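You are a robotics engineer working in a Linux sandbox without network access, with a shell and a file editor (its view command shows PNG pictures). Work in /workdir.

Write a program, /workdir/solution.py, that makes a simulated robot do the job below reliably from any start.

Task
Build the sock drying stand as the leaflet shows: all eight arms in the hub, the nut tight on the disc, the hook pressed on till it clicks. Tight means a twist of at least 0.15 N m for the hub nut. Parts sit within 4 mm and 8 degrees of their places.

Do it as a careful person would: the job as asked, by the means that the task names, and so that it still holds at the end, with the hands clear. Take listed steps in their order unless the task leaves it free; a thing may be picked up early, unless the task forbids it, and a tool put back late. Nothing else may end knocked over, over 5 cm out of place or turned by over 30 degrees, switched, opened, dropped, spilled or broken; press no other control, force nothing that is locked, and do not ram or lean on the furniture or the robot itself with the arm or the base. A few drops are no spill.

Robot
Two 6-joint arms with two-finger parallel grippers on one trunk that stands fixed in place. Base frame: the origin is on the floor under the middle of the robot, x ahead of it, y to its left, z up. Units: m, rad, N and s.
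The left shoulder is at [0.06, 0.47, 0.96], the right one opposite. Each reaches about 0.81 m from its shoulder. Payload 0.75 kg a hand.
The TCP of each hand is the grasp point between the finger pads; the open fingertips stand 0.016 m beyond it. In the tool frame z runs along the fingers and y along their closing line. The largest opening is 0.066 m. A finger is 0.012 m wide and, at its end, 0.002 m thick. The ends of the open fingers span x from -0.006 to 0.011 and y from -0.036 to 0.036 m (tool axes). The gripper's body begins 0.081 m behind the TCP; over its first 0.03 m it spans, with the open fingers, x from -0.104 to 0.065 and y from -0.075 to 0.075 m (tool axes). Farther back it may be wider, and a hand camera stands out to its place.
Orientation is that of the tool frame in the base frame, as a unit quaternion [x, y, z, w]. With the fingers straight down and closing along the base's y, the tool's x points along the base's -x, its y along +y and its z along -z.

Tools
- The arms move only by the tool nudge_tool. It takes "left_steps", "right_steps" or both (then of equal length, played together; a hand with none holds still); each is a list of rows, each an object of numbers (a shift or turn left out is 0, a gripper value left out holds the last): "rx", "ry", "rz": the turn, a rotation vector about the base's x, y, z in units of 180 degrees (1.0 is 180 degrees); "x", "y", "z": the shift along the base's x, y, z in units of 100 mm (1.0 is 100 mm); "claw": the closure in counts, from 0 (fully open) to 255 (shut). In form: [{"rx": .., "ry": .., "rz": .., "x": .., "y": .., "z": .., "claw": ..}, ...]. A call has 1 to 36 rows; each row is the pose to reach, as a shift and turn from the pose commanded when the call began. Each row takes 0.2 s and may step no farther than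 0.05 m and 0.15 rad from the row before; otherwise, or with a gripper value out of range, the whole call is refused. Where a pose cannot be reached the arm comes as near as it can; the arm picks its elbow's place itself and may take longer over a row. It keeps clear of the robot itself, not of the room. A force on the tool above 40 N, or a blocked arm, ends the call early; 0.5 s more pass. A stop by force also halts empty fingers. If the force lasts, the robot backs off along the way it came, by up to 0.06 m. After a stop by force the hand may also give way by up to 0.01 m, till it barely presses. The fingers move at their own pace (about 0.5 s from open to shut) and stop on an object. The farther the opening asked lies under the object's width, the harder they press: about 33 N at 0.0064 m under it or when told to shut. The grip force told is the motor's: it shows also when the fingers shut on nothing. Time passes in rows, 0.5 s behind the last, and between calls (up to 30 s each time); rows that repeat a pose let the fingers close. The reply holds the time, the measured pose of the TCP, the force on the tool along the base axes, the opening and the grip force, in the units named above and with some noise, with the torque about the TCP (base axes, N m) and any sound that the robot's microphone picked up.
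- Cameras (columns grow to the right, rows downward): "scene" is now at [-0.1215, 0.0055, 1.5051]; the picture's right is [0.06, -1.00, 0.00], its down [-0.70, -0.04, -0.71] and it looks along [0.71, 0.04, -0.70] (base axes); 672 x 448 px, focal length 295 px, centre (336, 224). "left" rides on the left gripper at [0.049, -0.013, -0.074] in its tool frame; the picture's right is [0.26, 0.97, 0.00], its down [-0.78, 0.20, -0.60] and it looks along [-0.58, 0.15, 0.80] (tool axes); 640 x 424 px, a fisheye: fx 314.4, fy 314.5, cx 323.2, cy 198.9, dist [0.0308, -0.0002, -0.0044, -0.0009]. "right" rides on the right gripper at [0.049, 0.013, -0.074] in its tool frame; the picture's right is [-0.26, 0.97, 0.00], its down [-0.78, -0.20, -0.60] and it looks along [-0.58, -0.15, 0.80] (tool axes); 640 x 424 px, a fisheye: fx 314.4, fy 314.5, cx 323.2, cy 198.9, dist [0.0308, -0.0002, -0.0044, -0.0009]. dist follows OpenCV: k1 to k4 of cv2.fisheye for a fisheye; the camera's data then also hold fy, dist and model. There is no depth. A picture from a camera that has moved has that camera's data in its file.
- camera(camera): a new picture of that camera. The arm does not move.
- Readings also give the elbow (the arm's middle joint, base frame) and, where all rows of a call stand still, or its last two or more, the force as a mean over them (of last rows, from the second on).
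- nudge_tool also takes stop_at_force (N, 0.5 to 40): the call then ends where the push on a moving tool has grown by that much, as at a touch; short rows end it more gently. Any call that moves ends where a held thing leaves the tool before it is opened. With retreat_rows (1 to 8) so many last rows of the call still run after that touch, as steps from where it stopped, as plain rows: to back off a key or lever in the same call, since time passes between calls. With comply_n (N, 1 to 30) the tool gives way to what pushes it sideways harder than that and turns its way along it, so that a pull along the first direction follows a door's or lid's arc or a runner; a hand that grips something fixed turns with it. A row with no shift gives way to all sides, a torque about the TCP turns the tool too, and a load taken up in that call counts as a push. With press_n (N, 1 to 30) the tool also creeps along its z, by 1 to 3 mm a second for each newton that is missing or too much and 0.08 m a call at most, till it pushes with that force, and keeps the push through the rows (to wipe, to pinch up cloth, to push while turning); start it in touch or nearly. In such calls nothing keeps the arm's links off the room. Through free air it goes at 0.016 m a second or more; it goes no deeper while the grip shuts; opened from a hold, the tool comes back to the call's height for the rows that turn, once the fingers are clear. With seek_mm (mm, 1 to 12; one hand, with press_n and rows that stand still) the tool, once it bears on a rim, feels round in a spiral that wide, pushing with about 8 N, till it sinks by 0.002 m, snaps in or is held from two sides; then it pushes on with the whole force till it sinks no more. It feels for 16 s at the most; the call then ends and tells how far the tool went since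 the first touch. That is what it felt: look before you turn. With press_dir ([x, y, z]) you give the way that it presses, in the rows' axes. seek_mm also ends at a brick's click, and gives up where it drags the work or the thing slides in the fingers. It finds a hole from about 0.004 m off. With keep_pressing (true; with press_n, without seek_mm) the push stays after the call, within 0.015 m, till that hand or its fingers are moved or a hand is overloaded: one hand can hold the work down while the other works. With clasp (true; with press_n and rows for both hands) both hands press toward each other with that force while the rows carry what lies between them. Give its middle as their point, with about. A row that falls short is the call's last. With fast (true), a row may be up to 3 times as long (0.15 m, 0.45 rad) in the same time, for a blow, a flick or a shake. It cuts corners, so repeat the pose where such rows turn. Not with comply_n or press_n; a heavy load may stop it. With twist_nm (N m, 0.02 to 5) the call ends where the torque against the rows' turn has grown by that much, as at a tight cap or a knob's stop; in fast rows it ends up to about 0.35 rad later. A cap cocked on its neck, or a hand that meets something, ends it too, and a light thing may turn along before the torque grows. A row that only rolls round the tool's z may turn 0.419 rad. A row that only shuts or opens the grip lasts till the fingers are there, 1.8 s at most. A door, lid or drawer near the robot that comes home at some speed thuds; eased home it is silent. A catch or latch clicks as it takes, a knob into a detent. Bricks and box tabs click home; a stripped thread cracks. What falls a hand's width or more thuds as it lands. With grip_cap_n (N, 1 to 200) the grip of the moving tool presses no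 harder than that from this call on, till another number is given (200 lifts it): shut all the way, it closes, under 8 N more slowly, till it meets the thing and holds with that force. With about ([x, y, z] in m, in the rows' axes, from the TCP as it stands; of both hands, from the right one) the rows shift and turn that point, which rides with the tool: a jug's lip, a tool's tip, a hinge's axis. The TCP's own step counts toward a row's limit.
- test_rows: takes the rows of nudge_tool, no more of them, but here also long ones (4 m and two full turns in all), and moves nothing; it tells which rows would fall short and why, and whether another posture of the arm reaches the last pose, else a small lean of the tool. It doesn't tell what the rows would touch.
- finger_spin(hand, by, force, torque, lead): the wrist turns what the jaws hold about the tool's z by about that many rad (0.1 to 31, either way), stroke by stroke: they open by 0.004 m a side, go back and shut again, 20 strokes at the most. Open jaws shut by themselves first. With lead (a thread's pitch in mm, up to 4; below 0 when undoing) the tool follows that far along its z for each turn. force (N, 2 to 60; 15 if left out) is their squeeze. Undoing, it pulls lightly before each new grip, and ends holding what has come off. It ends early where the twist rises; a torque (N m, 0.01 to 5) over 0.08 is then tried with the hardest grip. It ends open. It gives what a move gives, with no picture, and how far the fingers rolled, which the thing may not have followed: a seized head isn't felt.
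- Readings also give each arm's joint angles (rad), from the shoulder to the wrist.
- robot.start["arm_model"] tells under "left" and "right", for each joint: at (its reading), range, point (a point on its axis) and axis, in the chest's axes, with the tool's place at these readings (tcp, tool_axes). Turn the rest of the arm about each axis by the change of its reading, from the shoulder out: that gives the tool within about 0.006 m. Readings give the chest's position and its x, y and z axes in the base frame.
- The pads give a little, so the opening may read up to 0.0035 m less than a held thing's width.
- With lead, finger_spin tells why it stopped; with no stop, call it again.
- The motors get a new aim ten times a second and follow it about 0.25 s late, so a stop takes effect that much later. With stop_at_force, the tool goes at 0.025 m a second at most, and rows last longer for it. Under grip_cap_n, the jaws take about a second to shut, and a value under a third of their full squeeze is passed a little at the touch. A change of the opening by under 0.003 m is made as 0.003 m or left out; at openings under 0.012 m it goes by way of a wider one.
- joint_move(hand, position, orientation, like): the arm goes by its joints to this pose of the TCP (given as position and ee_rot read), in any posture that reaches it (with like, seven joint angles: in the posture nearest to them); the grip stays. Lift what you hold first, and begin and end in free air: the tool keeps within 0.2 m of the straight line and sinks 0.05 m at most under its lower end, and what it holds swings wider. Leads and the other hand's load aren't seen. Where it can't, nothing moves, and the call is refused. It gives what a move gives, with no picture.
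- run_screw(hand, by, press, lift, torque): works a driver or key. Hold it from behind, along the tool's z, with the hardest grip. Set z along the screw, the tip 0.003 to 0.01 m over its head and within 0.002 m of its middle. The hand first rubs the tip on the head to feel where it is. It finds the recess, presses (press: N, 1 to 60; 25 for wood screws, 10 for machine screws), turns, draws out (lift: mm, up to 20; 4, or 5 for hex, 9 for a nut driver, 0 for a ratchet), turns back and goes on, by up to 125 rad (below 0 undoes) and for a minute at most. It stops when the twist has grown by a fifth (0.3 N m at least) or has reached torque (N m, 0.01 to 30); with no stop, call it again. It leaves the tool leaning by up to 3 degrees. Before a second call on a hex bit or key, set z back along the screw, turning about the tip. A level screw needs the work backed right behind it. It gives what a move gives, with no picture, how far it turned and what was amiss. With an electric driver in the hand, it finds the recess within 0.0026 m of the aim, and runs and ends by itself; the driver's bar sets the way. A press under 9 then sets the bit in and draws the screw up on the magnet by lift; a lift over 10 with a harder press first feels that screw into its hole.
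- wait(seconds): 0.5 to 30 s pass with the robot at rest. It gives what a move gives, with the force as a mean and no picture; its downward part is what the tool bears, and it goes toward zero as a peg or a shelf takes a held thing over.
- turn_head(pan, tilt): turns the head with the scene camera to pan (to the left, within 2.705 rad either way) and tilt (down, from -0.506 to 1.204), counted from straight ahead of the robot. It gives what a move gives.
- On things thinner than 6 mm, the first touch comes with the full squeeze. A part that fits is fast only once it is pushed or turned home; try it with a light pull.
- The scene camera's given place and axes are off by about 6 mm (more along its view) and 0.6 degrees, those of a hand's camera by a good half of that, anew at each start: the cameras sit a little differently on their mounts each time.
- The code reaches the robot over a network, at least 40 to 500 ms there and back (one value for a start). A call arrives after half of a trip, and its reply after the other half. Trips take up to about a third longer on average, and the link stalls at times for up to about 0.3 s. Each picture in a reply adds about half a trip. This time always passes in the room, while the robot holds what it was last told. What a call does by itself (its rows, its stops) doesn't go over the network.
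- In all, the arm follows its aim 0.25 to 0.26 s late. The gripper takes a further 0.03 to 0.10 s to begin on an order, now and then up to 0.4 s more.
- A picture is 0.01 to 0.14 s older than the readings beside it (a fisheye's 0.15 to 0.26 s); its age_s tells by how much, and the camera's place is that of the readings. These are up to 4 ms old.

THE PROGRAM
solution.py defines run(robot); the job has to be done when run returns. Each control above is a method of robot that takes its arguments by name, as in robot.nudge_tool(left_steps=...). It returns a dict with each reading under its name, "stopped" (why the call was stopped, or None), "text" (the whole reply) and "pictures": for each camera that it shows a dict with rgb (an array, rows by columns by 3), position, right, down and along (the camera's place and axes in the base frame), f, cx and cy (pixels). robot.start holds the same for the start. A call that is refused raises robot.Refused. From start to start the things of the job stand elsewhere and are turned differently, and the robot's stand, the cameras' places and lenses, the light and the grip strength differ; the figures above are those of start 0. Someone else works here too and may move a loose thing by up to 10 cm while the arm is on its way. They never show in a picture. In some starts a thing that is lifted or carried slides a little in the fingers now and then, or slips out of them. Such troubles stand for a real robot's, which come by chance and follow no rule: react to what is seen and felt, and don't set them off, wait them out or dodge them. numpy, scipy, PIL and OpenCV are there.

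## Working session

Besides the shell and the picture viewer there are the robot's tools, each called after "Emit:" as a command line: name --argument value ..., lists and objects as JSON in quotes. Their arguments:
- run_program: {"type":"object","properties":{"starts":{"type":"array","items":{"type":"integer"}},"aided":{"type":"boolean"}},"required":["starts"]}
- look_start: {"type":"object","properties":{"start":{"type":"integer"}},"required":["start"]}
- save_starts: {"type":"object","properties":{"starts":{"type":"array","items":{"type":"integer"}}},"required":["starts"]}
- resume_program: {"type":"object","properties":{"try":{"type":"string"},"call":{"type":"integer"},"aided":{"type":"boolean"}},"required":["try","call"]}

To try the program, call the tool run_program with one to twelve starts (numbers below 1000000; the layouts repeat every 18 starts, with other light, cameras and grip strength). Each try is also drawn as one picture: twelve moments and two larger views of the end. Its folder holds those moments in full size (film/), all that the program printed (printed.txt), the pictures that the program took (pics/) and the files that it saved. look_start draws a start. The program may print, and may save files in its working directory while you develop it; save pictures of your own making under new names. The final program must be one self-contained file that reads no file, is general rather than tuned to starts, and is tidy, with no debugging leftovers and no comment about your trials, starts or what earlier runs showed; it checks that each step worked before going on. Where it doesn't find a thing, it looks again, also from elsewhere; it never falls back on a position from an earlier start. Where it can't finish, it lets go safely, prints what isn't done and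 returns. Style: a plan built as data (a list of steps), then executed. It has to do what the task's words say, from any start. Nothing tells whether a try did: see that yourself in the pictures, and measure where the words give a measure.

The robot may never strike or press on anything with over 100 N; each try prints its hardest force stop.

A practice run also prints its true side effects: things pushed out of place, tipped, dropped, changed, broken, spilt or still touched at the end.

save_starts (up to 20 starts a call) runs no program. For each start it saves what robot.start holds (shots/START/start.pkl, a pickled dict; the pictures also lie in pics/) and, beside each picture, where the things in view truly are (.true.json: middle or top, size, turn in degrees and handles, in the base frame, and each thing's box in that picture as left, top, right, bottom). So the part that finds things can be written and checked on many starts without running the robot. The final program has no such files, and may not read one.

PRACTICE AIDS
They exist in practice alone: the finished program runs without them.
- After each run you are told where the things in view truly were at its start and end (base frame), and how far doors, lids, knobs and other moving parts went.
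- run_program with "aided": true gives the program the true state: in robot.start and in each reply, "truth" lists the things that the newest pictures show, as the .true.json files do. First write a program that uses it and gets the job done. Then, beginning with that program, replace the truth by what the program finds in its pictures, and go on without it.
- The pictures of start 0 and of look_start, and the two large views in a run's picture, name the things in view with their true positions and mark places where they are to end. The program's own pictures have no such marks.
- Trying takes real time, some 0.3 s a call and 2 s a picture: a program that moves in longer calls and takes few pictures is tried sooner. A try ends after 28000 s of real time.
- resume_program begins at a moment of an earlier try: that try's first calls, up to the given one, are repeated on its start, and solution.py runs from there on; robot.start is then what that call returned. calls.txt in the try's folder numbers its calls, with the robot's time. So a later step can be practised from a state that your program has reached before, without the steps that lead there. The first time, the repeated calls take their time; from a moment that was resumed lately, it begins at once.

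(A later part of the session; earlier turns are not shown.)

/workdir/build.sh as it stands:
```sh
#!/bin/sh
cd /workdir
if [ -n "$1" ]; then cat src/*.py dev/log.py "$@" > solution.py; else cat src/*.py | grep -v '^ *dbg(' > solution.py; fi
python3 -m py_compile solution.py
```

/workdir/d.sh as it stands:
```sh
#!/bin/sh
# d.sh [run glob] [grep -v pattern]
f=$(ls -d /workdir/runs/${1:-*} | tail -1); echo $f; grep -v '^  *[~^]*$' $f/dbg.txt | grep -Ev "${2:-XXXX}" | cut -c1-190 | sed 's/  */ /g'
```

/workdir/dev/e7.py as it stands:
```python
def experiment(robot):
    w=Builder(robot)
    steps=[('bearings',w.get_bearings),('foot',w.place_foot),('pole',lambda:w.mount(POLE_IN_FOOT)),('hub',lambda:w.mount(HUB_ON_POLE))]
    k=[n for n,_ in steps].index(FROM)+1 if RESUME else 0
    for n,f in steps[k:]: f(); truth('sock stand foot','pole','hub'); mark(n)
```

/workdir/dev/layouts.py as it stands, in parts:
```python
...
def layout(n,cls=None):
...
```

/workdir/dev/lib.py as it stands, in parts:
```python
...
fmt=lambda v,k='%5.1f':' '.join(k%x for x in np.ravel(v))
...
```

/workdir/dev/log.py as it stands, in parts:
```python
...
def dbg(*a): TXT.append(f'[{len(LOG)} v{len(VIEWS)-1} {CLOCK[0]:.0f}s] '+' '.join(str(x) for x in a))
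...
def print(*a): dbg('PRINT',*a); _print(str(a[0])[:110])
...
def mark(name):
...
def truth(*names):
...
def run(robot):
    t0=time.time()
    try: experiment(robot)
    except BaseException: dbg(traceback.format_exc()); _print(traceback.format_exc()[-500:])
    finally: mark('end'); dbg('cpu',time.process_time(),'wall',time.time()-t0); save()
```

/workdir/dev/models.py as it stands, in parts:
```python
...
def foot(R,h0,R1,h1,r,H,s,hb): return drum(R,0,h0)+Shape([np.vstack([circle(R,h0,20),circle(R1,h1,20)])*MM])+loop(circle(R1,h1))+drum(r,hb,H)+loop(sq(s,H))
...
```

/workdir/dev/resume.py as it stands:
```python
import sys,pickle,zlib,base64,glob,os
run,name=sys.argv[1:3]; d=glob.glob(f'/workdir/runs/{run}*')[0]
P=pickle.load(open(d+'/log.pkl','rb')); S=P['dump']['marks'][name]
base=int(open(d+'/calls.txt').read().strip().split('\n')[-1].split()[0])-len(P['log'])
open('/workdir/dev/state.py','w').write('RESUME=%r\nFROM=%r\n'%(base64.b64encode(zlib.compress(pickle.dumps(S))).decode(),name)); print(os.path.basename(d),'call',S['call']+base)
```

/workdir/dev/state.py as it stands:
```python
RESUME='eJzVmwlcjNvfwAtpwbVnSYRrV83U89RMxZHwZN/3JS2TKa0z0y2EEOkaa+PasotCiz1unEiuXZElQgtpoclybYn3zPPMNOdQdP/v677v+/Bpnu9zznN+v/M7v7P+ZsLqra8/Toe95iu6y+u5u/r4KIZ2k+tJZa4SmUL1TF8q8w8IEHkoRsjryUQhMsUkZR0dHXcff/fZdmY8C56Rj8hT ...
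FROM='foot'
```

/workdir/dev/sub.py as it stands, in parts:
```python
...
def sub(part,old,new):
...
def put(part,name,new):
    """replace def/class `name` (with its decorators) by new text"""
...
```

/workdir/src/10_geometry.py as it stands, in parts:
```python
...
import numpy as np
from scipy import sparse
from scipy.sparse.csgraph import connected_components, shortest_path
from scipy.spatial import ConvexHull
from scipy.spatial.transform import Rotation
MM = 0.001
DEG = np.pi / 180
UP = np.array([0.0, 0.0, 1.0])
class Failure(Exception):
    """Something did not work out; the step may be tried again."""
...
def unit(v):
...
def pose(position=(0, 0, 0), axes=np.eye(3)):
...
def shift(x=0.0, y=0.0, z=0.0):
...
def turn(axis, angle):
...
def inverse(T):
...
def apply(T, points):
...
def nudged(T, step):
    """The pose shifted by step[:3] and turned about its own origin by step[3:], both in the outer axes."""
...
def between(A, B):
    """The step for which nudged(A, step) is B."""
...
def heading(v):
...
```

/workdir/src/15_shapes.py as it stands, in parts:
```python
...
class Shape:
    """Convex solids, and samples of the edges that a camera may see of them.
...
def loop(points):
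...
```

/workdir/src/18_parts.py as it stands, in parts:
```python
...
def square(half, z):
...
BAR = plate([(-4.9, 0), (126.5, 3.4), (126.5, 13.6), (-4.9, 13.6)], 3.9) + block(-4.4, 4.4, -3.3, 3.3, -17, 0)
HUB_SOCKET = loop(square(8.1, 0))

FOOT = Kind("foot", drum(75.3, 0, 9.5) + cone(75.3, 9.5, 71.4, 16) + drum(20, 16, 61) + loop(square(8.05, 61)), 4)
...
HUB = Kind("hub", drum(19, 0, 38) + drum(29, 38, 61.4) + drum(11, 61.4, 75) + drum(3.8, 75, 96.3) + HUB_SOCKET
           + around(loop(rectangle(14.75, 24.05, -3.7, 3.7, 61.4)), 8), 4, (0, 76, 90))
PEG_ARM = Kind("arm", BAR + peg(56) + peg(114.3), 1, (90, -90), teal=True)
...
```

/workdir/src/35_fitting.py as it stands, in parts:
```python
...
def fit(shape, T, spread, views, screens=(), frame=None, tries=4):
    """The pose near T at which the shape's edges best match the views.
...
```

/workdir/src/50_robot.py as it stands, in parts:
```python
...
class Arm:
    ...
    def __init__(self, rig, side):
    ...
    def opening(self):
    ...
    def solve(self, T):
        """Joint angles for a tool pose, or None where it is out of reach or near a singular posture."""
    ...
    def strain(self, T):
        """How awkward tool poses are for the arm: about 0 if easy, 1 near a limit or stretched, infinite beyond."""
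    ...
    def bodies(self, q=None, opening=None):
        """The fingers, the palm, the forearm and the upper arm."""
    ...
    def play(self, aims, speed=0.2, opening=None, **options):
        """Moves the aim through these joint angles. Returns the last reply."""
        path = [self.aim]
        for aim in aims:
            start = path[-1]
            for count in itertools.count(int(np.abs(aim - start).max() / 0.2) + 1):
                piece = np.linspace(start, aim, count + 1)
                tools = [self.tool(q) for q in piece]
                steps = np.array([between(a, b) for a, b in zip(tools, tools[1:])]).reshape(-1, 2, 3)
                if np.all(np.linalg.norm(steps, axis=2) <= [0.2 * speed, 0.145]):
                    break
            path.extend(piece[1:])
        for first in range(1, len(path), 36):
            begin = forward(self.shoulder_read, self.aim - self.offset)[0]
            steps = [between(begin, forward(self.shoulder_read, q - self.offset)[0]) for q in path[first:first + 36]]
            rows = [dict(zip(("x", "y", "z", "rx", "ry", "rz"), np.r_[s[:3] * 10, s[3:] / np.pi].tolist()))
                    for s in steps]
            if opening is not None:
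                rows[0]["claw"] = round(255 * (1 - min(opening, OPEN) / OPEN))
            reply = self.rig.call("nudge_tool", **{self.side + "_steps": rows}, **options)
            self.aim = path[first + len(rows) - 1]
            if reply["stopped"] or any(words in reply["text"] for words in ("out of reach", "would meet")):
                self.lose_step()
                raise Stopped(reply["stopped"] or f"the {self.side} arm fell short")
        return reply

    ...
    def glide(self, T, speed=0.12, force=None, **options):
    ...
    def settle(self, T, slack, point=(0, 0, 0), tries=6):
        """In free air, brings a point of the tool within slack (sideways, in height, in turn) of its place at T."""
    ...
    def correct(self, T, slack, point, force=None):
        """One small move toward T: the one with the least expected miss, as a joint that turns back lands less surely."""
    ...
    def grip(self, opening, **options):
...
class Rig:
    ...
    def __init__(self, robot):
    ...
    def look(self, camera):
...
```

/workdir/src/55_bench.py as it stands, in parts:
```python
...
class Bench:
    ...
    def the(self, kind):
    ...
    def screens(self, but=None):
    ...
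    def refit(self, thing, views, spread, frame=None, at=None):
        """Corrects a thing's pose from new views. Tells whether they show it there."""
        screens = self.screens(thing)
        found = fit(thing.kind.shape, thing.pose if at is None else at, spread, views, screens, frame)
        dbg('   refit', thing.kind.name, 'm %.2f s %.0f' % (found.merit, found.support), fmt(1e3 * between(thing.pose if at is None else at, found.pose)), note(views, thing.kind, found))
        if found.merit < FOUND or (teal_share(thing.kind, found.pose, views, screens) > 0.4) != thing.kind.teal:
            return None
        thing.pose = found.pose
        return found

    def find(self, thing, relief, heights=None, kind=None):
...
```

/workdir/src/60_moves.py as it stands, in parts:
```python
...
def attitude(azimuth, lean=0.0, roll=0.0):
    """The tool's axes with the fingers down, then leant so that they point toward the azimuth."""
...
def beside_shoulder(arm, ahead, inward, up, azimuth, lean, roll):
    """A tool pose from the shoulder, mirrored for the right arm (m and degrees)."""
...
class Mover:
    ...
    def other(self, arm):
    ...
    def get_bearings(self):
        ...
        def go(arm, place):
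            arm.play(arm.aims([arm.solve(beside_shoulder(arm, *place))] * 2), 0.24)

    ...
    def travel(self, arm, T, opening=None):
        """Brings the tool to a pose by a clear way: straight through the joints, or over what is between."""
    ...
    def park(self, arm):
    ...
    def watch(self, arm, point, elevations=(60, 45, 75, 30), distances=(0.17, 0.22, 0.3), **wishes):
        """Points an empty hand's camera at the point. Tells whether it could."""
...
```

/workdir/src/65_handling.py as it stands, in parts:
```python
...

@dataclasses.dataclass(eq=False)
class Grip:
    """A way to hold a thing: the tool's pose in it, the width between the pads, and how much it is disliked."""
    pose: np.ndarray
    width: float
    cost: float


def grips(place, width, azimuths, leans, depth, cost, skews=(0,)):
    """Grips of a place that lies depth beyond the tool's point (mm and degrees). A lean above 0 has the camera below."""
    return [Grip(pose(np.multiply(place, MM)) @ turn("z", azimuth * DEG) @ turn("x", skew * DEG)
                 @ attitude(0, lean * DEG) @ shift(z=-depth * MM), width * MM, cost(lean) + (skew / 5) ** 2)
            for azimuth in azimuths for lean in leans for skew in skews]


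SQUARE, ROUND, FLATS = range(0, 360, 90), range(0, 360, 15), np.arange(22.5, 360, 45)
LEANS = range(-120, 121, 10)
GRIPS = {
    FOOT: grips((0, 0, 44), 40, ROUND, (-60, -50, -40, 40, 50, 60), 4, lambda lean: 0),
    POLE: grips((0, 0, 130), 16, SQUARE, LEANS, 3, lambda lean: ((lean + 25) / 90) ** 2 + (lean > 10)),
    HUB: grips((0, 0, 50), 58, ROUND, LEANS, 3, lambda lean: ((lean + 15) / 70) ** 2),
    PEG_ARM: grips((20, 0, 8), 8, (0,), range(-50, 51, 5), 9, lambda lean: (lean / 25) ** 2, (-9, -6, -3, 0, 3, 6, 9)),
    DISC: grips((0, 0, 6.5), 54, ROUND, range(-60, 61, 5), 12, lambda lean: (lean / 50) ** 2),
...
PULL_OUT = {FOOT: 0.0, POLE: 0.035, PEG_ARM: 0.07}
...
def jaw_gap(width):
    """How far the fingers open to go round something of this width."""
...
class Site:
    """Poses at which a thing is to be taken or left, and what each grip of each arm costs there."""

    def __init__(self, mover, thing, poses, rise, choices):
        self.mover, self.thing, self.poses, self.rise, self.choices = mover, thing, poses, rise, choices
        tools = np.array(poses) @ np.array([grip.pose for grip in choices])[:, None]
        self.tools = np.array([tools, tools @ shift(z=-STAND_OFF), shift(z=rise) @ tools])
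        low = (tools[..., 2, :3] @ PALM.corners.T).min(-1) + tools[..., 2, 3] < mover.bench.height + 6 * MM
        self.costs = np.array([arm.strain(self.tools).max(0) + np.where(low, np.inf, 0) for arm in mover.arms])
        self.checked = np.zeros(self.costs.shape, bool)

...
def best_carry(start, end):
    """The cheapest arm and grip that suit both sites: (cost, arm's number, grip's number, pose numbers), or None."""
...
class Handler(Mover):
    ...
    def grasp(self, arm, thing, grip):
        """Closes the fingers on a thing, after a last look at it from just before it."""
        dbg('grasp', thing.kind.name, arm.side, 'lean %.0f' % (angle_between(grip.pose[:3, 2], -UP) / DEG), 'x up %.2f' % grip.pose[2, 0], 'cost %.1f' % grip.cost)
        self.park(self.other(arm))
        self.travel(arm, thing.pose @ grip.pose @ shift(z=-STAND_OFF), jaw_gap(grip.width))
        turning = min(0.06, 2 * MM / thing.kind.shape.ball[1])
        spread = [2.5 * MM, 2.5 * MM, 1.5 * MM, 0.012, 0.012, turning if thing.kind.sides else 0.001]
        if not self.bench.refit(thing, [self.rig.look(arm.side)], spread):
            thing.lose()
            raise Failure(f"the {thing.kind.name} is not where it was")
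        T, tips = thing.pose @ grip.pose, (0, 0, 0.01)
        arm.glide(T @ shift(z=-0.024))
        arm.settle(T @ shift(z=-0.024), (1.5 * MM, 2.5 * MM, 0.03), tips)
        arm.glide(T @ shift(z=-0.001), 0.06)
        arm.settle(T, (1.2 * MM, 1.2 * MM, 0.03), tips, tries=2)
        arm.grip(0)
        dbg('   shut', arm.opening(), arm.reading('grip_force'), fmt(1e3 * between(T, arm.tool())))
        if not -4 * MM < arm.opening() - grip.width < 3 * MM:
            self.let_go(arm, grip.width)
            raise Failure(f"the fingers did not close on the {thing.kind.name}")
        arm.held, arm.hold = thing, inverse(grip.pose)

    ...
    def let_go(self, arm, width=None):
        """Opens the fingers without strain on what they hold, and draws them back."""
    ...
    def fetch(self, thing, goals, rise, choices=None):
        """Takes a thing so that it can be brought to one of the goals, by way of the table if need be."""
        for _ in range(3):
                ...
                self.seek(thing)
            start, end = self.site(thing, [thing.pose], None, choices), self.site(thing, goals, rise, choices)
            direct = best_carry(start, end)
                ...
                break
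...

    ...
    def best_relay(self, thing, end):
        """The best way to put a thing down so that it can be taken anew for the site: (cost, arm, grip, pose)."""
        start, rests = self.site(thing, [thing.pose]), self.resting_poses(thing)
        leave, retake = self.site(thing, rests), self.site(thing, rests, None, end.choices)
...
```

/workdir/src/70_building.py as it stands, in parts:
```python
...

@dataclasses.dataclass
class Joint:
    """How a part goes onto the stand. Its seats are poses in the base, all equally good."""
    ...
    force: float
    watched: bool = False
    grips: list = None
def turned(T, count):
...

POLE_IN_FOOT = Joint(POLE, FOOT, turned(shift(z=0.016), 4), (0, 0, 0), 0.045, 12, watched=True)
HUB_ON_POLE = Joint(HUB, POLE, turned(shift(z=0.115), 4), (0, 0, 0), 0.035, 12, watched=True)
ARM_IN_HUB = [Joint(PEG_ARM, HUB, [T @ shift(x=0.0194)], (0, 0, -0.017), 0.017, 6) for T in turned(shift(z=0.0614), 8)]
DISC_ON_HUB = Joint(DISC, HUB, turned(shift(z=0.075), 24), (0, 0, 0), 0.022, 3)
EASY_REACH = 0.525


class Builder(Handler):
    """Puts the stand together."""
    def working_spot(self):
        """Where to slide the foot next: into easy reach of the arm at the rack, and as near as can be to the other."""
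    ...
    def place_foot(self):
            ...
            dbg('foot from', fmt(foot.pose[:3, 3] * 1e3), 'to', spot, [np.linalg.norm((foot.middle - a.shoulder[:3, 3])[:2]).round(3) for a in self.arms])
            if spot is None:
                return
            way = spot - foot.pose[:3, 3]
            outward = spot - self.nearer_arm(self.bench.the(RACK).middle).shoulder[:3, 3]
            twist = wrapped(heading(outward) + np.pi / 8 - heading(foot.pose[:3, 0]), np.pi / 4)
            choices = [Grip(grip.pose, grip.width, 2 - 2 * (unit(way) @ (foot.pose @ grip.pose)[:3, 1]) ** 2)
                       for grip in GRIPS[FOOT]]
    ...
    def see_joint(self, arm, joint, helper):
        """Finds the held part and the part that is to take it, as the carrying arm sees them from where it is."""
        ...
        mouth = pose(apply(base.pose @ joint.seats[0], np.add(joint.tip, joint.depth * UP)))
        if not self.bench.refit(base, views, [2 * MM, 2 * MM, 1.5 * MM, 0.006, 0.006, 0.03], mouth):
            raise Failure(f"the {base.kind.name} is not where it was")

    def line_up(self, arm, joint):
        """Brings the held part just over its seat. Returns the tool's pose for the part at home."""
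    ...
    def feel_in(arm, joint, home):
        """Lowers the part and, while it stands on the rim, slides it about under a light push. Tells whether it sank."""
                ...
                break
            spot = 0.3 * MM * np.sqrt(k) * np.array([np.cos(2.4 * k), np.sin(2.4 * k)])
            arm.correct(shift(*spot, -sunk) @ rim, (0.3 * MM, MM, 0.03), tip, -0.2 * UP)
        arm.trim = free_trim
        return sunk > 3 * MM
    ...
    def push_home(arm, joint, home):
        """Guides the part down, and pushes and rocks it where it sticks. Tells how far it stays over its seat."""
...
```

```bash
cd /workdir && cat > /tmp/p.py <<'EOF'
exec(open('/workdir/dev/sub.py').read())
sub('70','''            spot = 0.3 * MM * np.sqrt(k) * np.array([np.cos(2.4 * k), np.sin(2.4 * k)])
            arm.correct(shift(*spot, -sunk) @ rim, (0.3 * MM, MM, 0.03), tip, -0.2 * UP)
''','''            step = np.sqrt(k + 1) * np.array([0.5 * MM * np.cos(2.4 * k), 0.5 * MM * np.sin(2.4 * k), 0, 0, 0, 0.018 * (-1) ** k])
            T = shift(z=-sunk) @ nudged(rim @ pose(tip), step) @ pose(-tip)
            arm.correct(T, (0.4 * MM, MM, 0.02), tip, -joint.force / 30 * UP)
''')
sub('70','[2 * MM, 2 * MM, 1.5 * MM, 0.006, 0.006, 0.03], mouth','[2 * MM, 2 * MM, 1.5 * MM, 0.006, 0.006, 0.06], mouth')
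EOF
python3 /tmp/p.py
sed -i "s/_print(traceback.format_exc()\[-500:\])/_print(traceback.format_exc()[-120:])/" dev/log.py
sed -i "s/grep -v '^  \*\[~^\]\*\$' /grep -Ev '^    |^  File.*(run|experiment|lambda.)\$' /" d.sh; cat d.sh
./build.sh dev/state.py dev/e7.py
```

```text
#!/bin/sh
# d.sh [run glob] [grep -v pattern]
f=$(ls -d /workdir/runs/${1:-*} | tail -1); echo $f; grep -Ev '^    |^  File.*(run|experiment|lambda.)$' $f/dbg.txt | grep -Ev "${2:-XXXX}" | cut -c1-190 | sed 's/  */ /g'
```

Emit:
resume_program --try "011_start6" --call 107 --aided true

```text
start 6: the program ran to its end; ended at 229 s after 55 calls; force stops 0; side effects: none; picture: runs/015_start6/film.png
truly, at the start (base frame, m): sock stand foot middle [0.571, -0.045, 0.768], turned -135.0 degrees; square pole middle [0.638, -0.423, 0.821], turned -77.0 degrees; sock stand hub middle [0.615, -0.351, 0.794], turned -104.0 degrees; peg arm middle [0.417, 0.183, 0.782], turned -80.0 degrees; peg arm middle [0.452, 0.189, 0.782], turned -80.0 degrees; peg arm middle [0.488, 0.195, 0.782], turned -80.0 degrees; peg arm middle [0.523, 0.202, 0.782], turned -80.0 degrees; peg arm middle [0.559, 0.208, 0.782], turned -80.0 degrees; peg arm middle [0.594, 0.214, 0.782], turned -80.0 degrees; peg arm middle [0.63, 0.22, 0.782], turned -80.0 degrees; peg arm middle [0.665, 0.227, 0.782], turned -80.0 degrees; locking disc middle [0.468, -0.353, 0.751], turned 155.0 degrees; hub nut middle [0.369, -0.394, 0.752], turned -21.0 degrees; sock stand hook middle [0.54, -0.337, 0.752], turned 108.0 degrees
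truly, at the end (base frame, m): sock stand foot middle [0.379, -0.01, 0.768], turned -118.0 degrees; square pole middle [0.379, -0.01, 0.829], turned -28.0 degrees; sock stand hub middle [0.379, -0.01, 0.914], turned -118.0 degrees; peg arm middle [0.417, 0.183, 0.782], turned -80.0 degrees; peg arm middle [0.452, 0.189, 0.782], turned -80.0 degrees; peg arm middle [0.488, 0.195, 0.782], turned -80.0 degrees; peg arm middle [0.523, 0.202, 0.782], turned -80.0 degrees; peg arm middle [0.559, 0.208, 0.782], turned -80.0 degrees; peg arm middle [0.594, 0.214, 0.782], turned -80.0 degrees; peg arm middle [0.63, 0.22, 0.782], turned -80.0 degrees; peg arm middle [0.665, 0.227, 0.782], turned -80.0 degrees; locking disc middle [0.467, -0.353, 0.751], turned 155.0 degrees; hub nut middle [0.369, -0.394, 0.752], turned -21.0 degrees; sock stand hook middle [0.539, -0.337, 0.752], turned 107.0 degrees; arm board middle [0.542, 0.201, 0.769], turned -80.0 degrees; sock stand leaflet middle [0.817, -0.14, 0.87], turned -90.0 degrees
```

```bash
cd /workdir && ./d.sh | tail -n +11
```

```text
[9 v1 160s] travel left [0, 1] -0.63 0.41 2.19 -1.99 0.74 2.52 room 30 30
[12 v3 166s] refit pole m 0.54 s 154 3.1 2.6 1.2 24.1 -30.0 11.8 
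[12 v3 166s] refit foot m 0.58 s 163 -1.1 0.8 -0.5 2.9 8.9 35.8 
[14 v3 169s] settled 1 -1.0 -1.1 0.1 -5.5 -3.7 5.2 | trim 4 1 -6 2 -0 -7
[16 v5 169s] refit pole m 0.54 s 157 0.2 0.3 0.1 1.9 -0.9 3.6 
[16 v5 169s] refit foot m 0.55 s 155 0.0 0.2 0.3 0.2 -0.2 18.4 
[19 v5 172s] settled 2 -0.4 0.1 -0.1 0.6 -4.9 0.8 | trim 4 2 -3 -0 -1 -4
[20 v5 173s] feel -0.4 -0.9 -5.9 -2.9 1.7 -0.9 [ 4.8 5.8 -2.7]
[21 v5 175s] push 0.5 -0.2 -0.2 21.1 -5.2 2.3 0.9 [0.5 0.3 2.1]
[22 v5 176s] push 0.5 -0.4 -0.5 4.6 -4.4 0.9 3.0 [0.8 0.5 2.2]
[23 v5 177s] push 0.5 -0.3 -0.3 -0.4 -1.1 -0.9 -0.3 [-4.8 -8. 5.9]
[26 v6 180s] refit pole m 0.53 s 78 0.3 0.1 2.8 5.0 -2.1 -8.4 
[26 v6 180s] seated 0.2 -0.4 2.3 3.9 -3.1 -8.7
[26 v6 180s] TRUTH sock stand foot [0.379, -0.01, 0.768] -118.0 0 [0.738, 0.799]
[26 v6 180s] TRUTH square pole [0.379, -0.01, 0.829] -28.0 0 [0.754, 0.904]
[26 v6 180s] MARK pole
[26 v6 180s] fetch hub (0.3946293183252316, 1, 259, [0, 1])
[26 v6 180s] grasp hub right lean 30 x up 0.50 cost 0.0
[26 v6 180s] travel left [0, 1] 0.51 -0.38 1.83 0.01 1.70 -0.02 room 29 30
[27 v6 187s] travel right [0, 2, 9, 1] 0.05 0.60 1.54 0.57 0.69 2.00 room 23 12
[29 v7 194s] refit hub m 0.69 s 202 -1.3 -2.9 -4.4 -12.0 -6.7 -10.2 
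[31 v7 196s] settled 1 -0.3 0.8 1.2 0.5 -4.4 -0.9 | trim 7 -5 1 -9 2 -2
[34 v7 198s] settled 1 -0.6 0.2 1.2 2.8 -0.4 0.2 | trim 6 -6 6 -6 -3 -1
[35 v7 200s] shut 0.0569 33.3 1.0 -0.1 -0.9 -2.9 1.0 -3.7
[37 v8 201s] refit hub m 0.49 s 138 -0.1 0.8 5.1 20.2 4.7 1.0 
[37 v8 201s] travel right [0, 9, 1] 1.05 0.41 1.38 -0.31 0.91 -2.52 room 26 18
[39 v8 212s] travel left [0, 1] -0.50 0.82 1.21 -1.29 1.47 0.88 room 30 28
[42 v10 217s] refit hub m 0.53 s 198 -0.0 -0.1 0.4 0.7 1.4 -0.1 
[42 v10 217s] refit pole m 0.60 s 81 -0.4 2.0 -2.4 1.7 4.2 -14.8 
[44 v10 219s] settled 1 0.4 -1.1 -1.2 -6.7 -4.9 -2.3 | trim 2 2 -6 -1 11 -7
[46 v12 219s] refit hub m 0.57 s 221 0.0 -0.0 0.0 -0.2 0.0 -0.1 
[46 v12 219s] refit pole m 0.62 s 81 -0.4 -0.3 -0.4 0.4 2.0 -1.3 
[49 v12 222s] settled 2 1.3 1.4 1.7 9.8 -12.6 2.6 | trim 4 0 -8 2 4 -7
[50 v12 223s] feel -0.3 -1.8 -5.2 -3.7 3.7 0.4 [ 5.4 8.8 -1. ]
[51 v12 225s] push 0.5 0.3 -1.1 15.1 2.0 0.5 -0.4 [-0.2 -0.5 1.6]
[52 v12 226s] push 0.5 -0.4 -0.9 -0.0 1.3 -0.1 7.2 [0.8 0.6 2.9]
[55 v13 228s] refit hub m 0.57 s 170 0.1 -0.6 -1.8 -4.6 -6.7 -1.4 
[55 v13 228s] seated -0.3 -1.4 -1.8 -3.4 -6.7 5.8
[55 v13 228s] TRUTH sock stand foot [0.379, -0.01, 0.768] -118.0 0 [0.738, 0.799]
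[55 v13 228s] TRUTH square pole [0.379, -0.01, 0.829] -28.0 0 [0.754, 0.904]
[55 v13 228s] TRUTH sock stand hub [0.379, -0.01, 0.914] -118.0 0 [0.866, 0.963]
[55 v13 228s] MARK hub
[55 v13 228s] MARK end
[55 v13 228s] cpu 3.284439822 wall 100.7432713508606
```

```bash
cd /workdir
cat > /tmp/p.py <<'EOF'
exec(open('/workdir/dev/sub.py').read())
sub('70','turned(shift(z=0.115), 4), (0, 0, 0), 0.035,','turned(shift(z=0.112), 4), (0, 0, 0), 0.038,')
sub('50','''            path.extend(piece[1:])
''','''            path.extend(piece[1:])
        path += path[-1:] * np.searchsorted([0.003, 0.015], np.linalg.norm(steps[-1], axis=1) @ [1, 0.1])
''')
sub('60','''beside_shoulder(arm, *place))] * 2), 0.24)''','''beside_shoulder(arm, *place))]), 0.24)''')
EOF
python3 /tmp/p.py
cat > /tmp/t.py <<'EOF'
exec(open('/workdir/dev/layouts.py').read())
for n in range(18):
    w=layout(n); f=w.bench.the(FOOT); a=w.arms[0]
    s=w.working_spot(); s=f.pose[:3,3] if s is None else s
    hub=pose(s)@turn('z',heading(s-a.shoulder[:3,3])+np.pi/8)@shift(z=0.128)
    arms=[t.pose for t in w.bench.things if t.kind is PEG_ARM]
    out=[]
    for sk in (0,3,6,9):
        G=np.array([g.pose for g in grips((20,0,8),8,(0,),range(-50,51,5),9,lambda l:0,(-sk,sk))])
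        c=np.array([np.maximum(a.strain(T@G),a.strain(shift(z=0.06)@T@G)).min() for T in arms]); out.append(fmt(np.sort(c)[-2:],'%4.1f'))
    G=np.array([g.pose for g in grips((20,0,8),8,(0,),range(-50,51,5),9,lambda l:0)])
    c=np.array([a.strain(hub@j.seats[0]@shift(z=0.035)@G) for j in ARM_IN_HUB]); lean=np.arange(-50,51,5); k=(c+(lean/40)**2).argmin(1)
    print(n,' | '.join(out),' slots',fmt(c[np.arange(8),k],'%.1f'),lean[k])
EOF
python3 /tmp/t.py
```

```text
0  0.6  inf |  0.4  inf |  0.3  1.6 |  0.2  1.0  slots 0.0 0.2 0.1 0.2 0.2 0.1 0.2 0.0 [20 15 -5 -5 -5 -5 15 20]
1  0.2  1.2 |  0.1  0.8 |  0.1  0.5 |  0.1  0.3  slots 0.1 0.2 0.1 0.2 0.2 0.1 0.2 0.1 [15 15 -5 -5 -5 -5 15 15]
2  0.0  0.0 |  0.0  0.0 |  0.0  0.0 |  0.0  0.0  slots 0.2 0.3 0.3 0.1 0.1 0.3 0.3 0.2 [ 20  25 -10 -10 -10 -10  25  20]
3  0.0  0.1 |  0.0  0.1 |  0.0  0.0 |  0.0  0.0  slots 0.1 0.1 0.1 0.2 0.2 0.1 0.1 0.1 [15 15 -5 -5 -5 -5 15 15]
4  0.3  1.8 |  0.2  1.1 |  0.1  0.7 |  0.1  0.4  slots 0.1 0.2 0.1 0.2 0.2 0.1 0.2 0.1 [15 15 -5 -5 -5 -5 15 15]
5  0.0  0.0 |  0.0  0.0 |  0.0  0.0 |  0.0  0.0  slots 0.0 0.0 0.0 0.1 0.1 0.0 0.0 0.0 [ 5  0  0 -5 -5  0  0  5]
6  0.3  1.2 |  0.2  0.9 |  0.2  0.6 |  0.1  0.5  slots 0.2 0.5 0.4 0.1 0.1 0.4 0.5 0.2 [ 25  30 -20 -15 -15 -20  30  25]
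7  0.0  0.0 |  0.0  0.0 |  0.0  0.0 |  0.0  0.0  slots 0.0 0.1 0.0 0.2 0.2 0.0 0.1 0.0 [10  5  0 -5 -5  0  5 10]
8  0.1  0.6 |  0.1  0.3 |  0.1  0.2 |  0.0  0.1  slots 0.1 0.1 0.1 0.2 0.2 0.1 0.1 0.1 [15 15 -5 -5 -5 -5 15 15]
9  0.0  0.0 |  0.0  0.0 |  0.0  0.0 |  0.0  0.0  slots 0.1 0.1 0.1 0.2 0.2 0.1 0.1 0.1 [15 15 -5 -5 -5 -5 15 15]
10  0.0  0.0 |  0.0  0.0 |  0.0  0.0 |  0.0  0.0  slots 0.1 0.2 0.1 0.2 0.2 0.1 0.2 0.1 [15 15 -5 -5 -5 -5 15 15]
11  0.0  0.0 |  0.0  0.0 |  0.0  0.0 |  0.0  0.0  slots 0.1 0.2 0.1 0.2 0.2 0.1 0.2 0.1 [15 15 -5 -5 -5 -5 15 15]
12  0.0  0.0 |  0.0  0.0 |  0.0  0.0 |  0.0  0.0  slots 0.1 0.2 0.1 0.2 0.2 0.1 0.2 0.1 [15 15 -5 -5 -5 -5 15 15]
13  0.1  0.2 |  0.0  0.1 |  0.0  0.1 |  0.0  0.1  slots 0.1 0.2 0.1 0.2 0.2 0.1 0.2 0.1 [15 15 -5 -5 -5 -5 15 15]
14  0.8  inf |  0.5  inf |  0.3  2.2 |  0.2  1.2  slots 0.1 0.2 0.1 0.2 0.2 0.1 0.2 0.1 [15 15 -5 -5 -5 -5 15 15]
15  0.1  0.7 |  0.1  0.5 |  0.1  0.3 |  0.1  0.2  slots 0.1 0.2 0.1 0.2 0.2 0.1 0.2 0.1 [15 15 -5 -5 -5 -5 15 15]
16  0.1  0.4 |  0.0  0.2 |  0.0  0.1 |  0.0  0.1  slots 0.1 0.2 0.1 0.2 0.2 0.1 0.2 0.1 [15 15 -5 -5 -5 -5 15 15]
17  0.0  0.0 |  0.0  0.0 |  0.0  0.0 |  0.0  0.0  slots 0.1 0.1 0.0 0.2 0.2 0.0 0.1 0.1 [10 10  0 -5 -5  0 10 10]
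```

```bash
cd /workdir && cat > /tmp/p.py <<'EOF'
exec(open('/workdir/dev/sub.py').read())
sub('10','from scipy import sparse\n','from scipy import sparse\nfrom scipy.optimize import linear_sum_assignment\n')
put('65','Grip','''
@dataclasses.dataclass(eq=False)
class Grip:
    """A way to hold a thing: the tool's pose in it, the width between the pads, and how much it is disliked.

    Far off, the fingers may come at it a little askew; the thing then rights itself between them."""
    pose: np.ndarray
    width: float
    cost: float
    askew: np.ndarray = None
''')
put('65','grips','''
def grips(place, width, azimuths, leans, depth, cost, skews=(0,)):
    """Grips of a place that lies depth beyond the tool's point (mm and degrees). A lean above 0 has the camera below."""
    def tool(azimuth, lean, skew):
        return (pose(np.multiply(place, MM)) @ turn("z", azimuth * DEG) @ turn("x", skew * DEG)
                @ attitude(0, lean * DEG) @ shift(z=-depth * MM))

    return [Grip(tool(azimuth, lean, 0), width * MM, cost(lean) + (skew / 7) ** 2, tool(azimuth, lean, skew))
            for azimuth in azimuths for lean in leans for skew in skews]
''')
sub('65','lambda lean: (lean / 25) ** 2, (-9','lambda lean: (lean / 40) ** 2, (-9')
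sub('65','''    def __init__(self, mover, thing, poses, rise, choices):''','''    def __init__(self, mover, thing, poses, rise, choices, taking):''')
sub('65','''np.array([grip.pose for grip in choices])[:, None]''','''np.array([grip.askew if taking else grip.pose for grip in choices])[:, None]''')
put('65','site','''
    def site(self, thing, poses, rise=None, choices=None, taking=False):
        rise = PULL_OUT.get(thing.kind, 0.03) if rise is None else rise
        return Site(self, thing, poses, rise, choices or GRIPS[thing.kind], taking)

    def source(self, thing, choices=None):
        return self.site(thing, [thing.pose], None, choices, True)
''')
sub('65','self.travel(arm, thing.pose @ grip.pose @','self.travel(arm, thing.pose @ grip.askew @')
sub('65','T, tips = thing.pose @ grip.pose,','T, tips = thing.pose @ grip.askew,')
sub('65','self.site(thing, [thing.pose], None, choices), self','self.source(thing, choices), self')
sub('65','start, rests = self.site(thing, [thing.pose]),','start, rests = self.source(thing),')
sub('70','''Grip(grip.pose, grip.width, 2 - 2 * (unit(way) @ (foot.pose @ grip.pose)[:3, 1]) ** 2)''','''dataclasses.replace(grip, cost=2 - 2 * (unit(way) @ (foot.pose @ grip.pose)[:3, 1]) ** 2)''')
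sub('55','''        thing.pose = found.pose
        return found
''','''        if thing.fitted:
            change = found.pose @ inverse(thing.pose)
            for part in self.things:
                part.pose = change @ part.pose if part.fitted else part.pose
        thing.pose = found.pose
        return found
''')
put('70','line_up','''
    def see_socket(self, arm, view):
        """Tells whether the square socket under the held hub is turned by an eighth from where it was taken to be."""
        T, spread = arm.tool() @ arm.hold, [0.3 * MM] * 3 + [0.005] * 3
        merits = [fit(HUB_SOCKET, T @ turn("z", angle), spread, [view], self.bench.screens(arm.held), T, 1).merit
                  for angle in (0, np.pi / 4)]
        dbg('   socket', merits)
        return merits[1] > merits[0]

    def hover_over(self, arm, joint):
        """Carries the held part over the seat that suits its hold best. Returns that, and a hand that watches."""
        base, thing, helper = self.bench.the(joint.base), arm.held, self.other(arm)
        held = [Grip(inverse(arm.hold), arm.opening(), 0)]
        site = self.site(thing, [base.pose @ seat for seat in joint.seats], joint.depth + HOVER, held)
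        site.costs[self.arms.index(helper)] = np.inf
        carry = best_carry(site, site)
        if not carry:
            raise Failure(f"the {thing.kind.name} cannot be fitted as it is held")
        seat = joint.seats[carry[3][0]]
        home = base.pose @ seat @ inverse(arm.hold)
        self.park(helper)
        self.travel(arm, shift(z=joint.depth + HOVER) @ home)
        mouth = apply(base.pose @ seat, joint.tip) + joint.depth * UP
        lowest = arm.bodies(arm.solve(home), jaw_gap(arm.opening()))
        return seat, helper if joint.watch_from and self.watch(helper, mouth, joint.watch_from, keep_from=lowest) else None

    def line_up(self, arm, joint):
        """Brings the held part just over a seat. Returns that seat, and a hand that watches."""
        def hover(gap):
            return self.bench.the(joint.base).pose @ seat @ shift(z=joint.depth + gap) @ inverse(arm.hold)

        seat, helper = self.hover_over(arm, joint)
        views = self.see_joint(arm, joint, helper)
        if joint.part is HUB and helper and self.see_socket(arm, views[1]):
            arm.hold = arm.hold @ turn("z", np.pi / 4)
            seat, helper = self.hover_over(arm, joint)
            self.see_joint(arm, joint, helper)
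        arm.glide(hover(0.009), 0.05)
        arm.settle(hover(0.005), (1.5 * MM, 2 * MM, 0.02), apply(arm.hold, joint.tip), 3)
        self.see_joint(arm, joint, helper)
        arm.settle(hover(0.0025), (0.7 * MM, 1.5 * MM, 0.015), apply(arm.hold, joint.tip), 3)
        return seat, helper
''')
sub('70','''            raise Failure(f"the {base.kind.name} is not where it was")
''','''            raise Failure(f"the {base.kind.name} is not where it was")
        return views
''')
sub('70','watched: bool = False','watch_from: tuple = ()')
sub('70','0.045, 12, watched=True','0.045, 12, (35, 25, 45)')
sub('70','0.038, 12, watched=True','0.038, 12, (-25, -18, -32)')
sub('70','EASY_REACH = 0.525','EASY_REACH = 0.525\nHOVER = 0.018')
sub('70','''            if spot is None:
                return
''','''            if spot is None:
                foot.fitted = True
                return
''')
sub('18','HUB_SOCKET = loop(square(8.1, 0))','HUB_SOCKET = Shape([np.vstack([square(8, 1), square(8, 2)]) * MM]) + loop(square(8.1, 0))')
put('70','mount','''
    def part_for(self, joint):
        """The part for a joint. Of the arms: one near the stand that leaves a handy arm for each later pocket."""
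        base = self.bench.the(joint.base)
        parts = [thing for thing in self.bench.things if thing.kind is joint.part and not thing.fitted]
        at_hand = [thing for thing in parts if thing.pose is None or any(arm.held is thing for arm in self.arms)]
        if at_hand or len(parts) == 1:
            return (at_hand + parts)[0]
        liking = np.array([grip.cost for grip in GRIPS[joint.part]])[:, None]
        sources = [self.source(thing).costs + liking for thing in parts]
        ends = [self.site(parts[0], [base.pose @ later.seats[0]], joint.depth + HOVER).costs
                for later in ARM_IN_HUB[ARM_IN_HUB.index(joint):]]
        costs = np.array([[min(np.min(source + end), 9) for source in sources] for end in ends])
        costs[0] += [2 * np.linalg.norm(thing.middle - base.middle) for thing in parts]
        return parts[linear_sum_assignment(costs)[1][0]]

    def mount(self, joint):
        thing, base = self.part_for(joint), self.bench.the(joint.base)
        arm = next((arm for arm in self.arms if arm.held is thing), None)
        arm = arm or self.fetch(thing, [base.pose @ seat for seat in joint.seats], joint.depth + HOVER, joint.grips)
        seat, helper = self.line_up(arm, joint)
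        home = base.pose @ seat @ inverse(arm.hold)
        if not self.feel_in(arm, joint, home):
            arm.glide(shift(z=joint.depth + HOVER) @ home)
            raise Failure(f"the {joint.part.name} does not find its way in")
        self.push_home(arm, joint, home)
        self.let_go(arm)
        views = [self.rig.look(hand.side) for hand in (arm, helper) if hand]
        self.bench.refit(base, views, [1.5 * MM, 1.5 * MM, 1.5 * MM, 0.006, 0.006, 0.03])
        self.bench.refit(thing, views, [1.5 * MM, 1.5 * MM, 3 * MM, 0.02, 0.02, 0.03])
        dbg('   seated', fmt(1e3 * between(np.eye(4), inverse(base.pose @ seat) @ thing.pose)))
        thing.fitted = True
''')
sub('70','@dataclasses.dataclass\nclass Joint','@dataclasses.dataclass(eq=False)\nclass Joint')
sub('70','''ARM_IN_HUB = [Joint(PEG_ARM, HUB, [T @ shift(x=0.0194)], (0, 0, -0.017), 0.017, 6) for T in turned(shift(z=0.0614), 8)]''','''ARM_IN_HUB = [Joint(PEG_ARM, HUB, [turn("z", angle * DEG) @ shift(0.0194, 0, 0.0614)], (0, 0, -0.017), 0.017, 6)
              for angle in (0, 180, 90, 270, 45, 225, 135, 315)]''')
EOF
python3 /tmp/p.py
cat > dev/e7.py <<'EOF'
def experiment(robot):
    w=Builder(robot); M=lambda j:(lambda:w.mount(j))
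    steps=[('bearings',w.get_bearings),('foot',w.place_foot),('pole',M(POLE_IN_FOOT)),('hub',M(HUB_ON_POLE))]+[(f'arm{k}',M(j)) for k,j in enumerate(ARM_IN_HUB)]+[('disc',M(DISC_ON_HUB))]
    k=[n for n,_ in steps].index(FROM)+1 if RESUME else 0
    for n,f in steps[k:]:
        try: f()
        except Failure as e: print(str(e)); f()
        truth('pole','hub') if 'arm' not in n else 0; mark(n)
        if n==UNTIL: break
UNTIL='arm2'
EOF
python3 dev/resume.py 015 pole; ./build.sh dev/state.py dev/e7.py
```

```text
015_start6 call 133
```

Emit:
resume_program --try "015_start6" --call 133 --aided true

```text
start 6: the program ran to its end; ended at 283 s after 54 calls; force stops 0; side effects: sa arm1 is still touched; picture: runs/016_start6/film.png
truly, at the start (base frame, m): sock stand foot middle [0.571, -0.045, 0.768], turned -135.0 degrees; square pole middle [0.638, -0.423, 0.821], turned -77.0 degrees; sock stand hub middle [0.615, -0.351, 0.794], turned -104.0 degrees; peg arm middle [0.417, 0.183, 0.782], turned -80.0 degrees; peg arm middle [0.452, 0.189, 0.782], turned -80.0 degrees; peg arm middle [0.488, 0.195, 0.782], turned -80.0 degrees; peg arm middle [0.523, 0.202, 0.782], turned -80.0 degrees; peg arm middle [0.559, 0.208, 0.782], turned -80.0 degrees; peg arm middle [0.594, 0.214, 0.782], turned -80.0 degrees; peg arm middle [0.63, 0.22, 0.782], turned -80.0 degrees; peg arm middle [0.665, 0.227, 0.782], turned -80.0 degrees; locking disc middle [0.468, -0.353, 0.751], turned 155.0 degrees; hub nut middle [0.369, -0.394, 0.752], turned -21.0 degrees; sock stand hook middle [0.54, -0.337, 0.752], turned 108.0 degrees
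truly, at the end (base frame, m): sock stand foot middle [0.379, -0.01, 0.768], turned -118.0 degrees; square pole middle [0.379, -0.01, 0.829], turned -28.0 degrees; sock stand hub middle [0.379, -0.01, 0.914], turned -118.0 degrees; peg arm middle [0.416, 0.183, 0.782], turned -80.0 degrees; peg arm middle [0.416, 0.063, 0.976], turned 63.0 degrees; peg arm middle [0.487, 0.195, 0.782], turned -80.0 degrees; peg arm middle [0.523, 0.202, 0.782], turned -80.0 degrees; peg arm middle [0.558, 0.208, 0.782], turned -80.0 degrees; peg arm middle [0.594, 0.214, 0.782], turned -80.0 degrees; peg arm middle [0.629, 0.221, 0.782], turned -80.0 degrees; peg arm middle [0.664, 0.227, 0.782], turned -80.0 degrees; locking disc middle [0.467, -0.353, 0.751], turned 155.0 degrees; hub nut middle [0.369, -0.394, 0.752], turned -21.0 degrees; sock stand hook middle [0.539, -0.337, 0.752], turned 107.0 degrees; arm board middle [0.541, 0.201, 0.769], turned -80.0 degrees
the hub is not where it was
ee_joint
    raise Failure(f"the {base.kind.name} is not where it was")
<run_path>.Failure: the hub is not where it was
```

```bash
cd /workdir && ./d.sh '' 'settled|travel'
```

```text
/workdir/runs/016_start6
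[0 v-1 0s] fetch hub (0.3971541185900658, 1, 259, [0, 1])
[0 v-1 0s] grasp hub right lean 30 x up 0.50 cost 0.0
[3 v0 194s] refit hub m 0.70 s 204 -2.0 -2.3 0.3 -12.7 3.2 -3.5 
[9 v0 202s] shut 0.0569 33.4 -0.7 0.7 -0.6 -1.0 8.5 -3.2
[11 v1 203s] refit hub m 0.51 s 148 1.1 0.9 0.4 16.8 -16.8 1.0 
[16 v3 222s] refit hub m 0.54 s 224 -0.2 -0.1 -0.2 -0.6 4.9 -0.5 
[16 v3 222s] refit pole m 0.56 s 60 -1.4 -0.6 -1.5 0.1 6.0 -16.0 
[16 v3 222s] socket [0.5695001025180421, 0.034964917200082615]
[20 v5 225s] refit hub m 0.53 s 217 0.2 0.0 0.1 -0.1 -2.8 -0.3 
[20 v5 225s] refit pole m 0.61 s 63 -0.2 1.4 5.7 -0.5 1.9 1.1 
[24 v5 229s] feel -3.2 -0.3 -5.8 -3.1 9.4 9.2 [ 2.3 5. -1.8]
[25 v5 231s] push 0.5 1.1 3.0 31.5 27.0 -18.6 9.6 [ 0.2 0.9 12.8]
[26 v5 233s] push 3.5 0.1 1.9 32.0 15.9 -4.7 -3.5 [-1. -3.4 7. ]
[27 v5 235s] push 6.5 -1.1 0.7 31.5 14.1 -4.1 10.7 [ 0.7 2.2 17.6]
[28 v5 238s] push 9.5 0.8 1.8 31.4 9.7 -2.0 1.8 [-2. -4.2 21.5]
[29 v5 241s] push 12.5 -3.5 -0.1 31.7 13.9 -2.8 2.5 [ 2.8 4.6 23. ]
[33 v7 244s] refit pole m 0.19 s 19 1.6 0.4 -0.0 -0.6 0.8 4.8 
[33 v7 244s] refit hub m 0.09 s 45 -4.4 1.0 -1.0 24.1 5.8 6.5 
[33 v7 244s] seated -1.1 3.5 31.7 4.2 -13.5 2.6
[33 v7 244s] TRUTH square pole [0.379, -0.01, 0.829] -28.0 0 [0.754, 0.904]
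[33 v7 244s] TRUTH sock stand hub [0.379, -0.01, 0.914] -118.0 0 [0.866, 0.963]
[33 v7 244s] MARK hub
[33 v7 244s] fetch arm (1.2699231583305197, 0, 38, [0, 0])
[33 v7 244s] grasp arm left lean 25 x up 0.42 cost 0.4
[37 v8 262s] refit arm m 0.62 s 69 -0.1 -0.3 3.0 8.3 -24.7 7.1 
[48 v8 274s] shut 0.0068 32.9 -1.8 0.7 -1.1 0.4 3.0 4.4
[50 v9 276s] refit arm m 0.34 s 20 0.3 0.8 0.2 29.6 5.8 -11.5 
[52 v10 282s] refit arm m 0.44 s 22 0.1 0.5 0.5 32.4 -10.1 2.7 
[52 v10 282s] refit hub m 0.14 s 40 2.8 -2.3 2.6 -1.0 8.8 151.9 
[52 v10 282s] PRINT the hub is not where it was
[54 v11 283s] refit arm m 0.52 s 28 0.1 -0.4 1.1 -30.5 8.5 7.7 
[54 v11 283s] refit hub m 0.11 s 31 1.6 2.2 -0.2 -1.6 2.2 36.2 
[54 v11 283s] Traceback (most recent call last):
 File "solution.py", line 1772, in mount
 File "solution.py", line 1710, in line_up
 File "solution.py", line 1676, in see_joint
<run_path>.Failure: the hub is not where it was

During handling of the above exception, another exception occurred:

Traceback (most recent call last):
 File "solution.py", line 1772, in mount
 File "solution.py", line 1710, in line_up
 File "solution.py", line 1676, in see_joint
<run_path>.Failure: the hub is not where it was

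[54 v11 283s] MARK end
[54 v11 283s] cpu 3.348796626 wall 106.66751885414124
```

```bash
cd /workdir && python3 dev/fits.py 016 70 pole 150 2 3 4 5 && cp /tmp/m.png /tmp/a.png && python3 dev/fits.py 016 110 arm 10,0,0 8 9 10 11 && python3 -c "
import cv2,numpy as np
cv2.imwrite('/tmp/m.png',np.vstack([cv2.imread('/tmp/a.png'),cv2.imread('/tmp/m.png')]))"; ./d.sh '' | grep -E 'settled'; python3 dev/calls.py 016 21 26
```

```text
[5 v0 197s] settled 1 0.7 -0.3 0.9 -6.0 -13.4 -1.4 | trim 2 -6 1 -8 3 -4
[8 v0 200s] settled 1 0.4 -0.2 0.5 2.7 -3.5 2.0 | trim 7 -3 4 -9 3 4
[18 v3 225s] settled 1 -0.3 0.9 0.4 4.4 3.3 1.1 | trim 3 2 -10 7 5 -9
[23 v5 228s] settled 2 -1.9 0.9 -0.5 7.6 5.7 11.3 | trim 3 -1 -3 7 1 -10
[44 v8 269s] settled 5 1.8 0.1 -0.1 -0.7 6.3 0.5 | trim -5 -13 3 1 -7 7
[47 v8 273s] settled 1 1.9 -0.6 1.0 -3.6 -1.4 -0.8 | trim -4 -11 6 0 -6 10
21 aim    7   13  -21   -0   10   -5 | q    0    0    0    0    0    0 | lag   7  13 -21  -0  10  -5 | tool   0.0   0.0   0.0 | cmd-tool -1.3  4.9 -0.4 F -4 -9 -2
22 aim    7   15  -24  -19   12   16 | q    0    3   -8  -12    3   10 | lag   7  12 -16  -7  10   6 | tool   2.4   0.6   1.9 | cmd-tool -0.8  3.3 -1.2 F -4 -8 -2
23 aim    7   16  -24  -18   18   16 | q    0    6  -13  -21   14   21 | lag   7  10 -11   3   4  -5 | tool   3.5  -1.0   1.3 | cmd-tool -2.4  4.1 -1.7 F -5 -9 -2
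24 aim   -2   -3   12    4   -9   -5 | q   -0    5   15    2  -16    0 | lag  -2  -8  -4   2   7  -5 | tool  -1.0  -0.6  -7.5 | cmd-tool  0.6 -0.9  5.4 F 2 5 -2
25 aim   -2   34   47  -18  -61   26 | q   -1    2   37  -22  -71   24 | lag  -1  32   9   4  10   2 | tool   2.8   2.6  -8.3 | cmd-tool -1.9 -4.6 -22.2 F 0 1 13
26 aim    8   38   21    2  -23   18 | q   -0    6   22  -15  -42   28 | lag   8  32  -1  17  19 -10 | tool   1.8   1.5  -7.7 | cmd-tool -7.2  0.1 -19.4 F -1 -3 7
```

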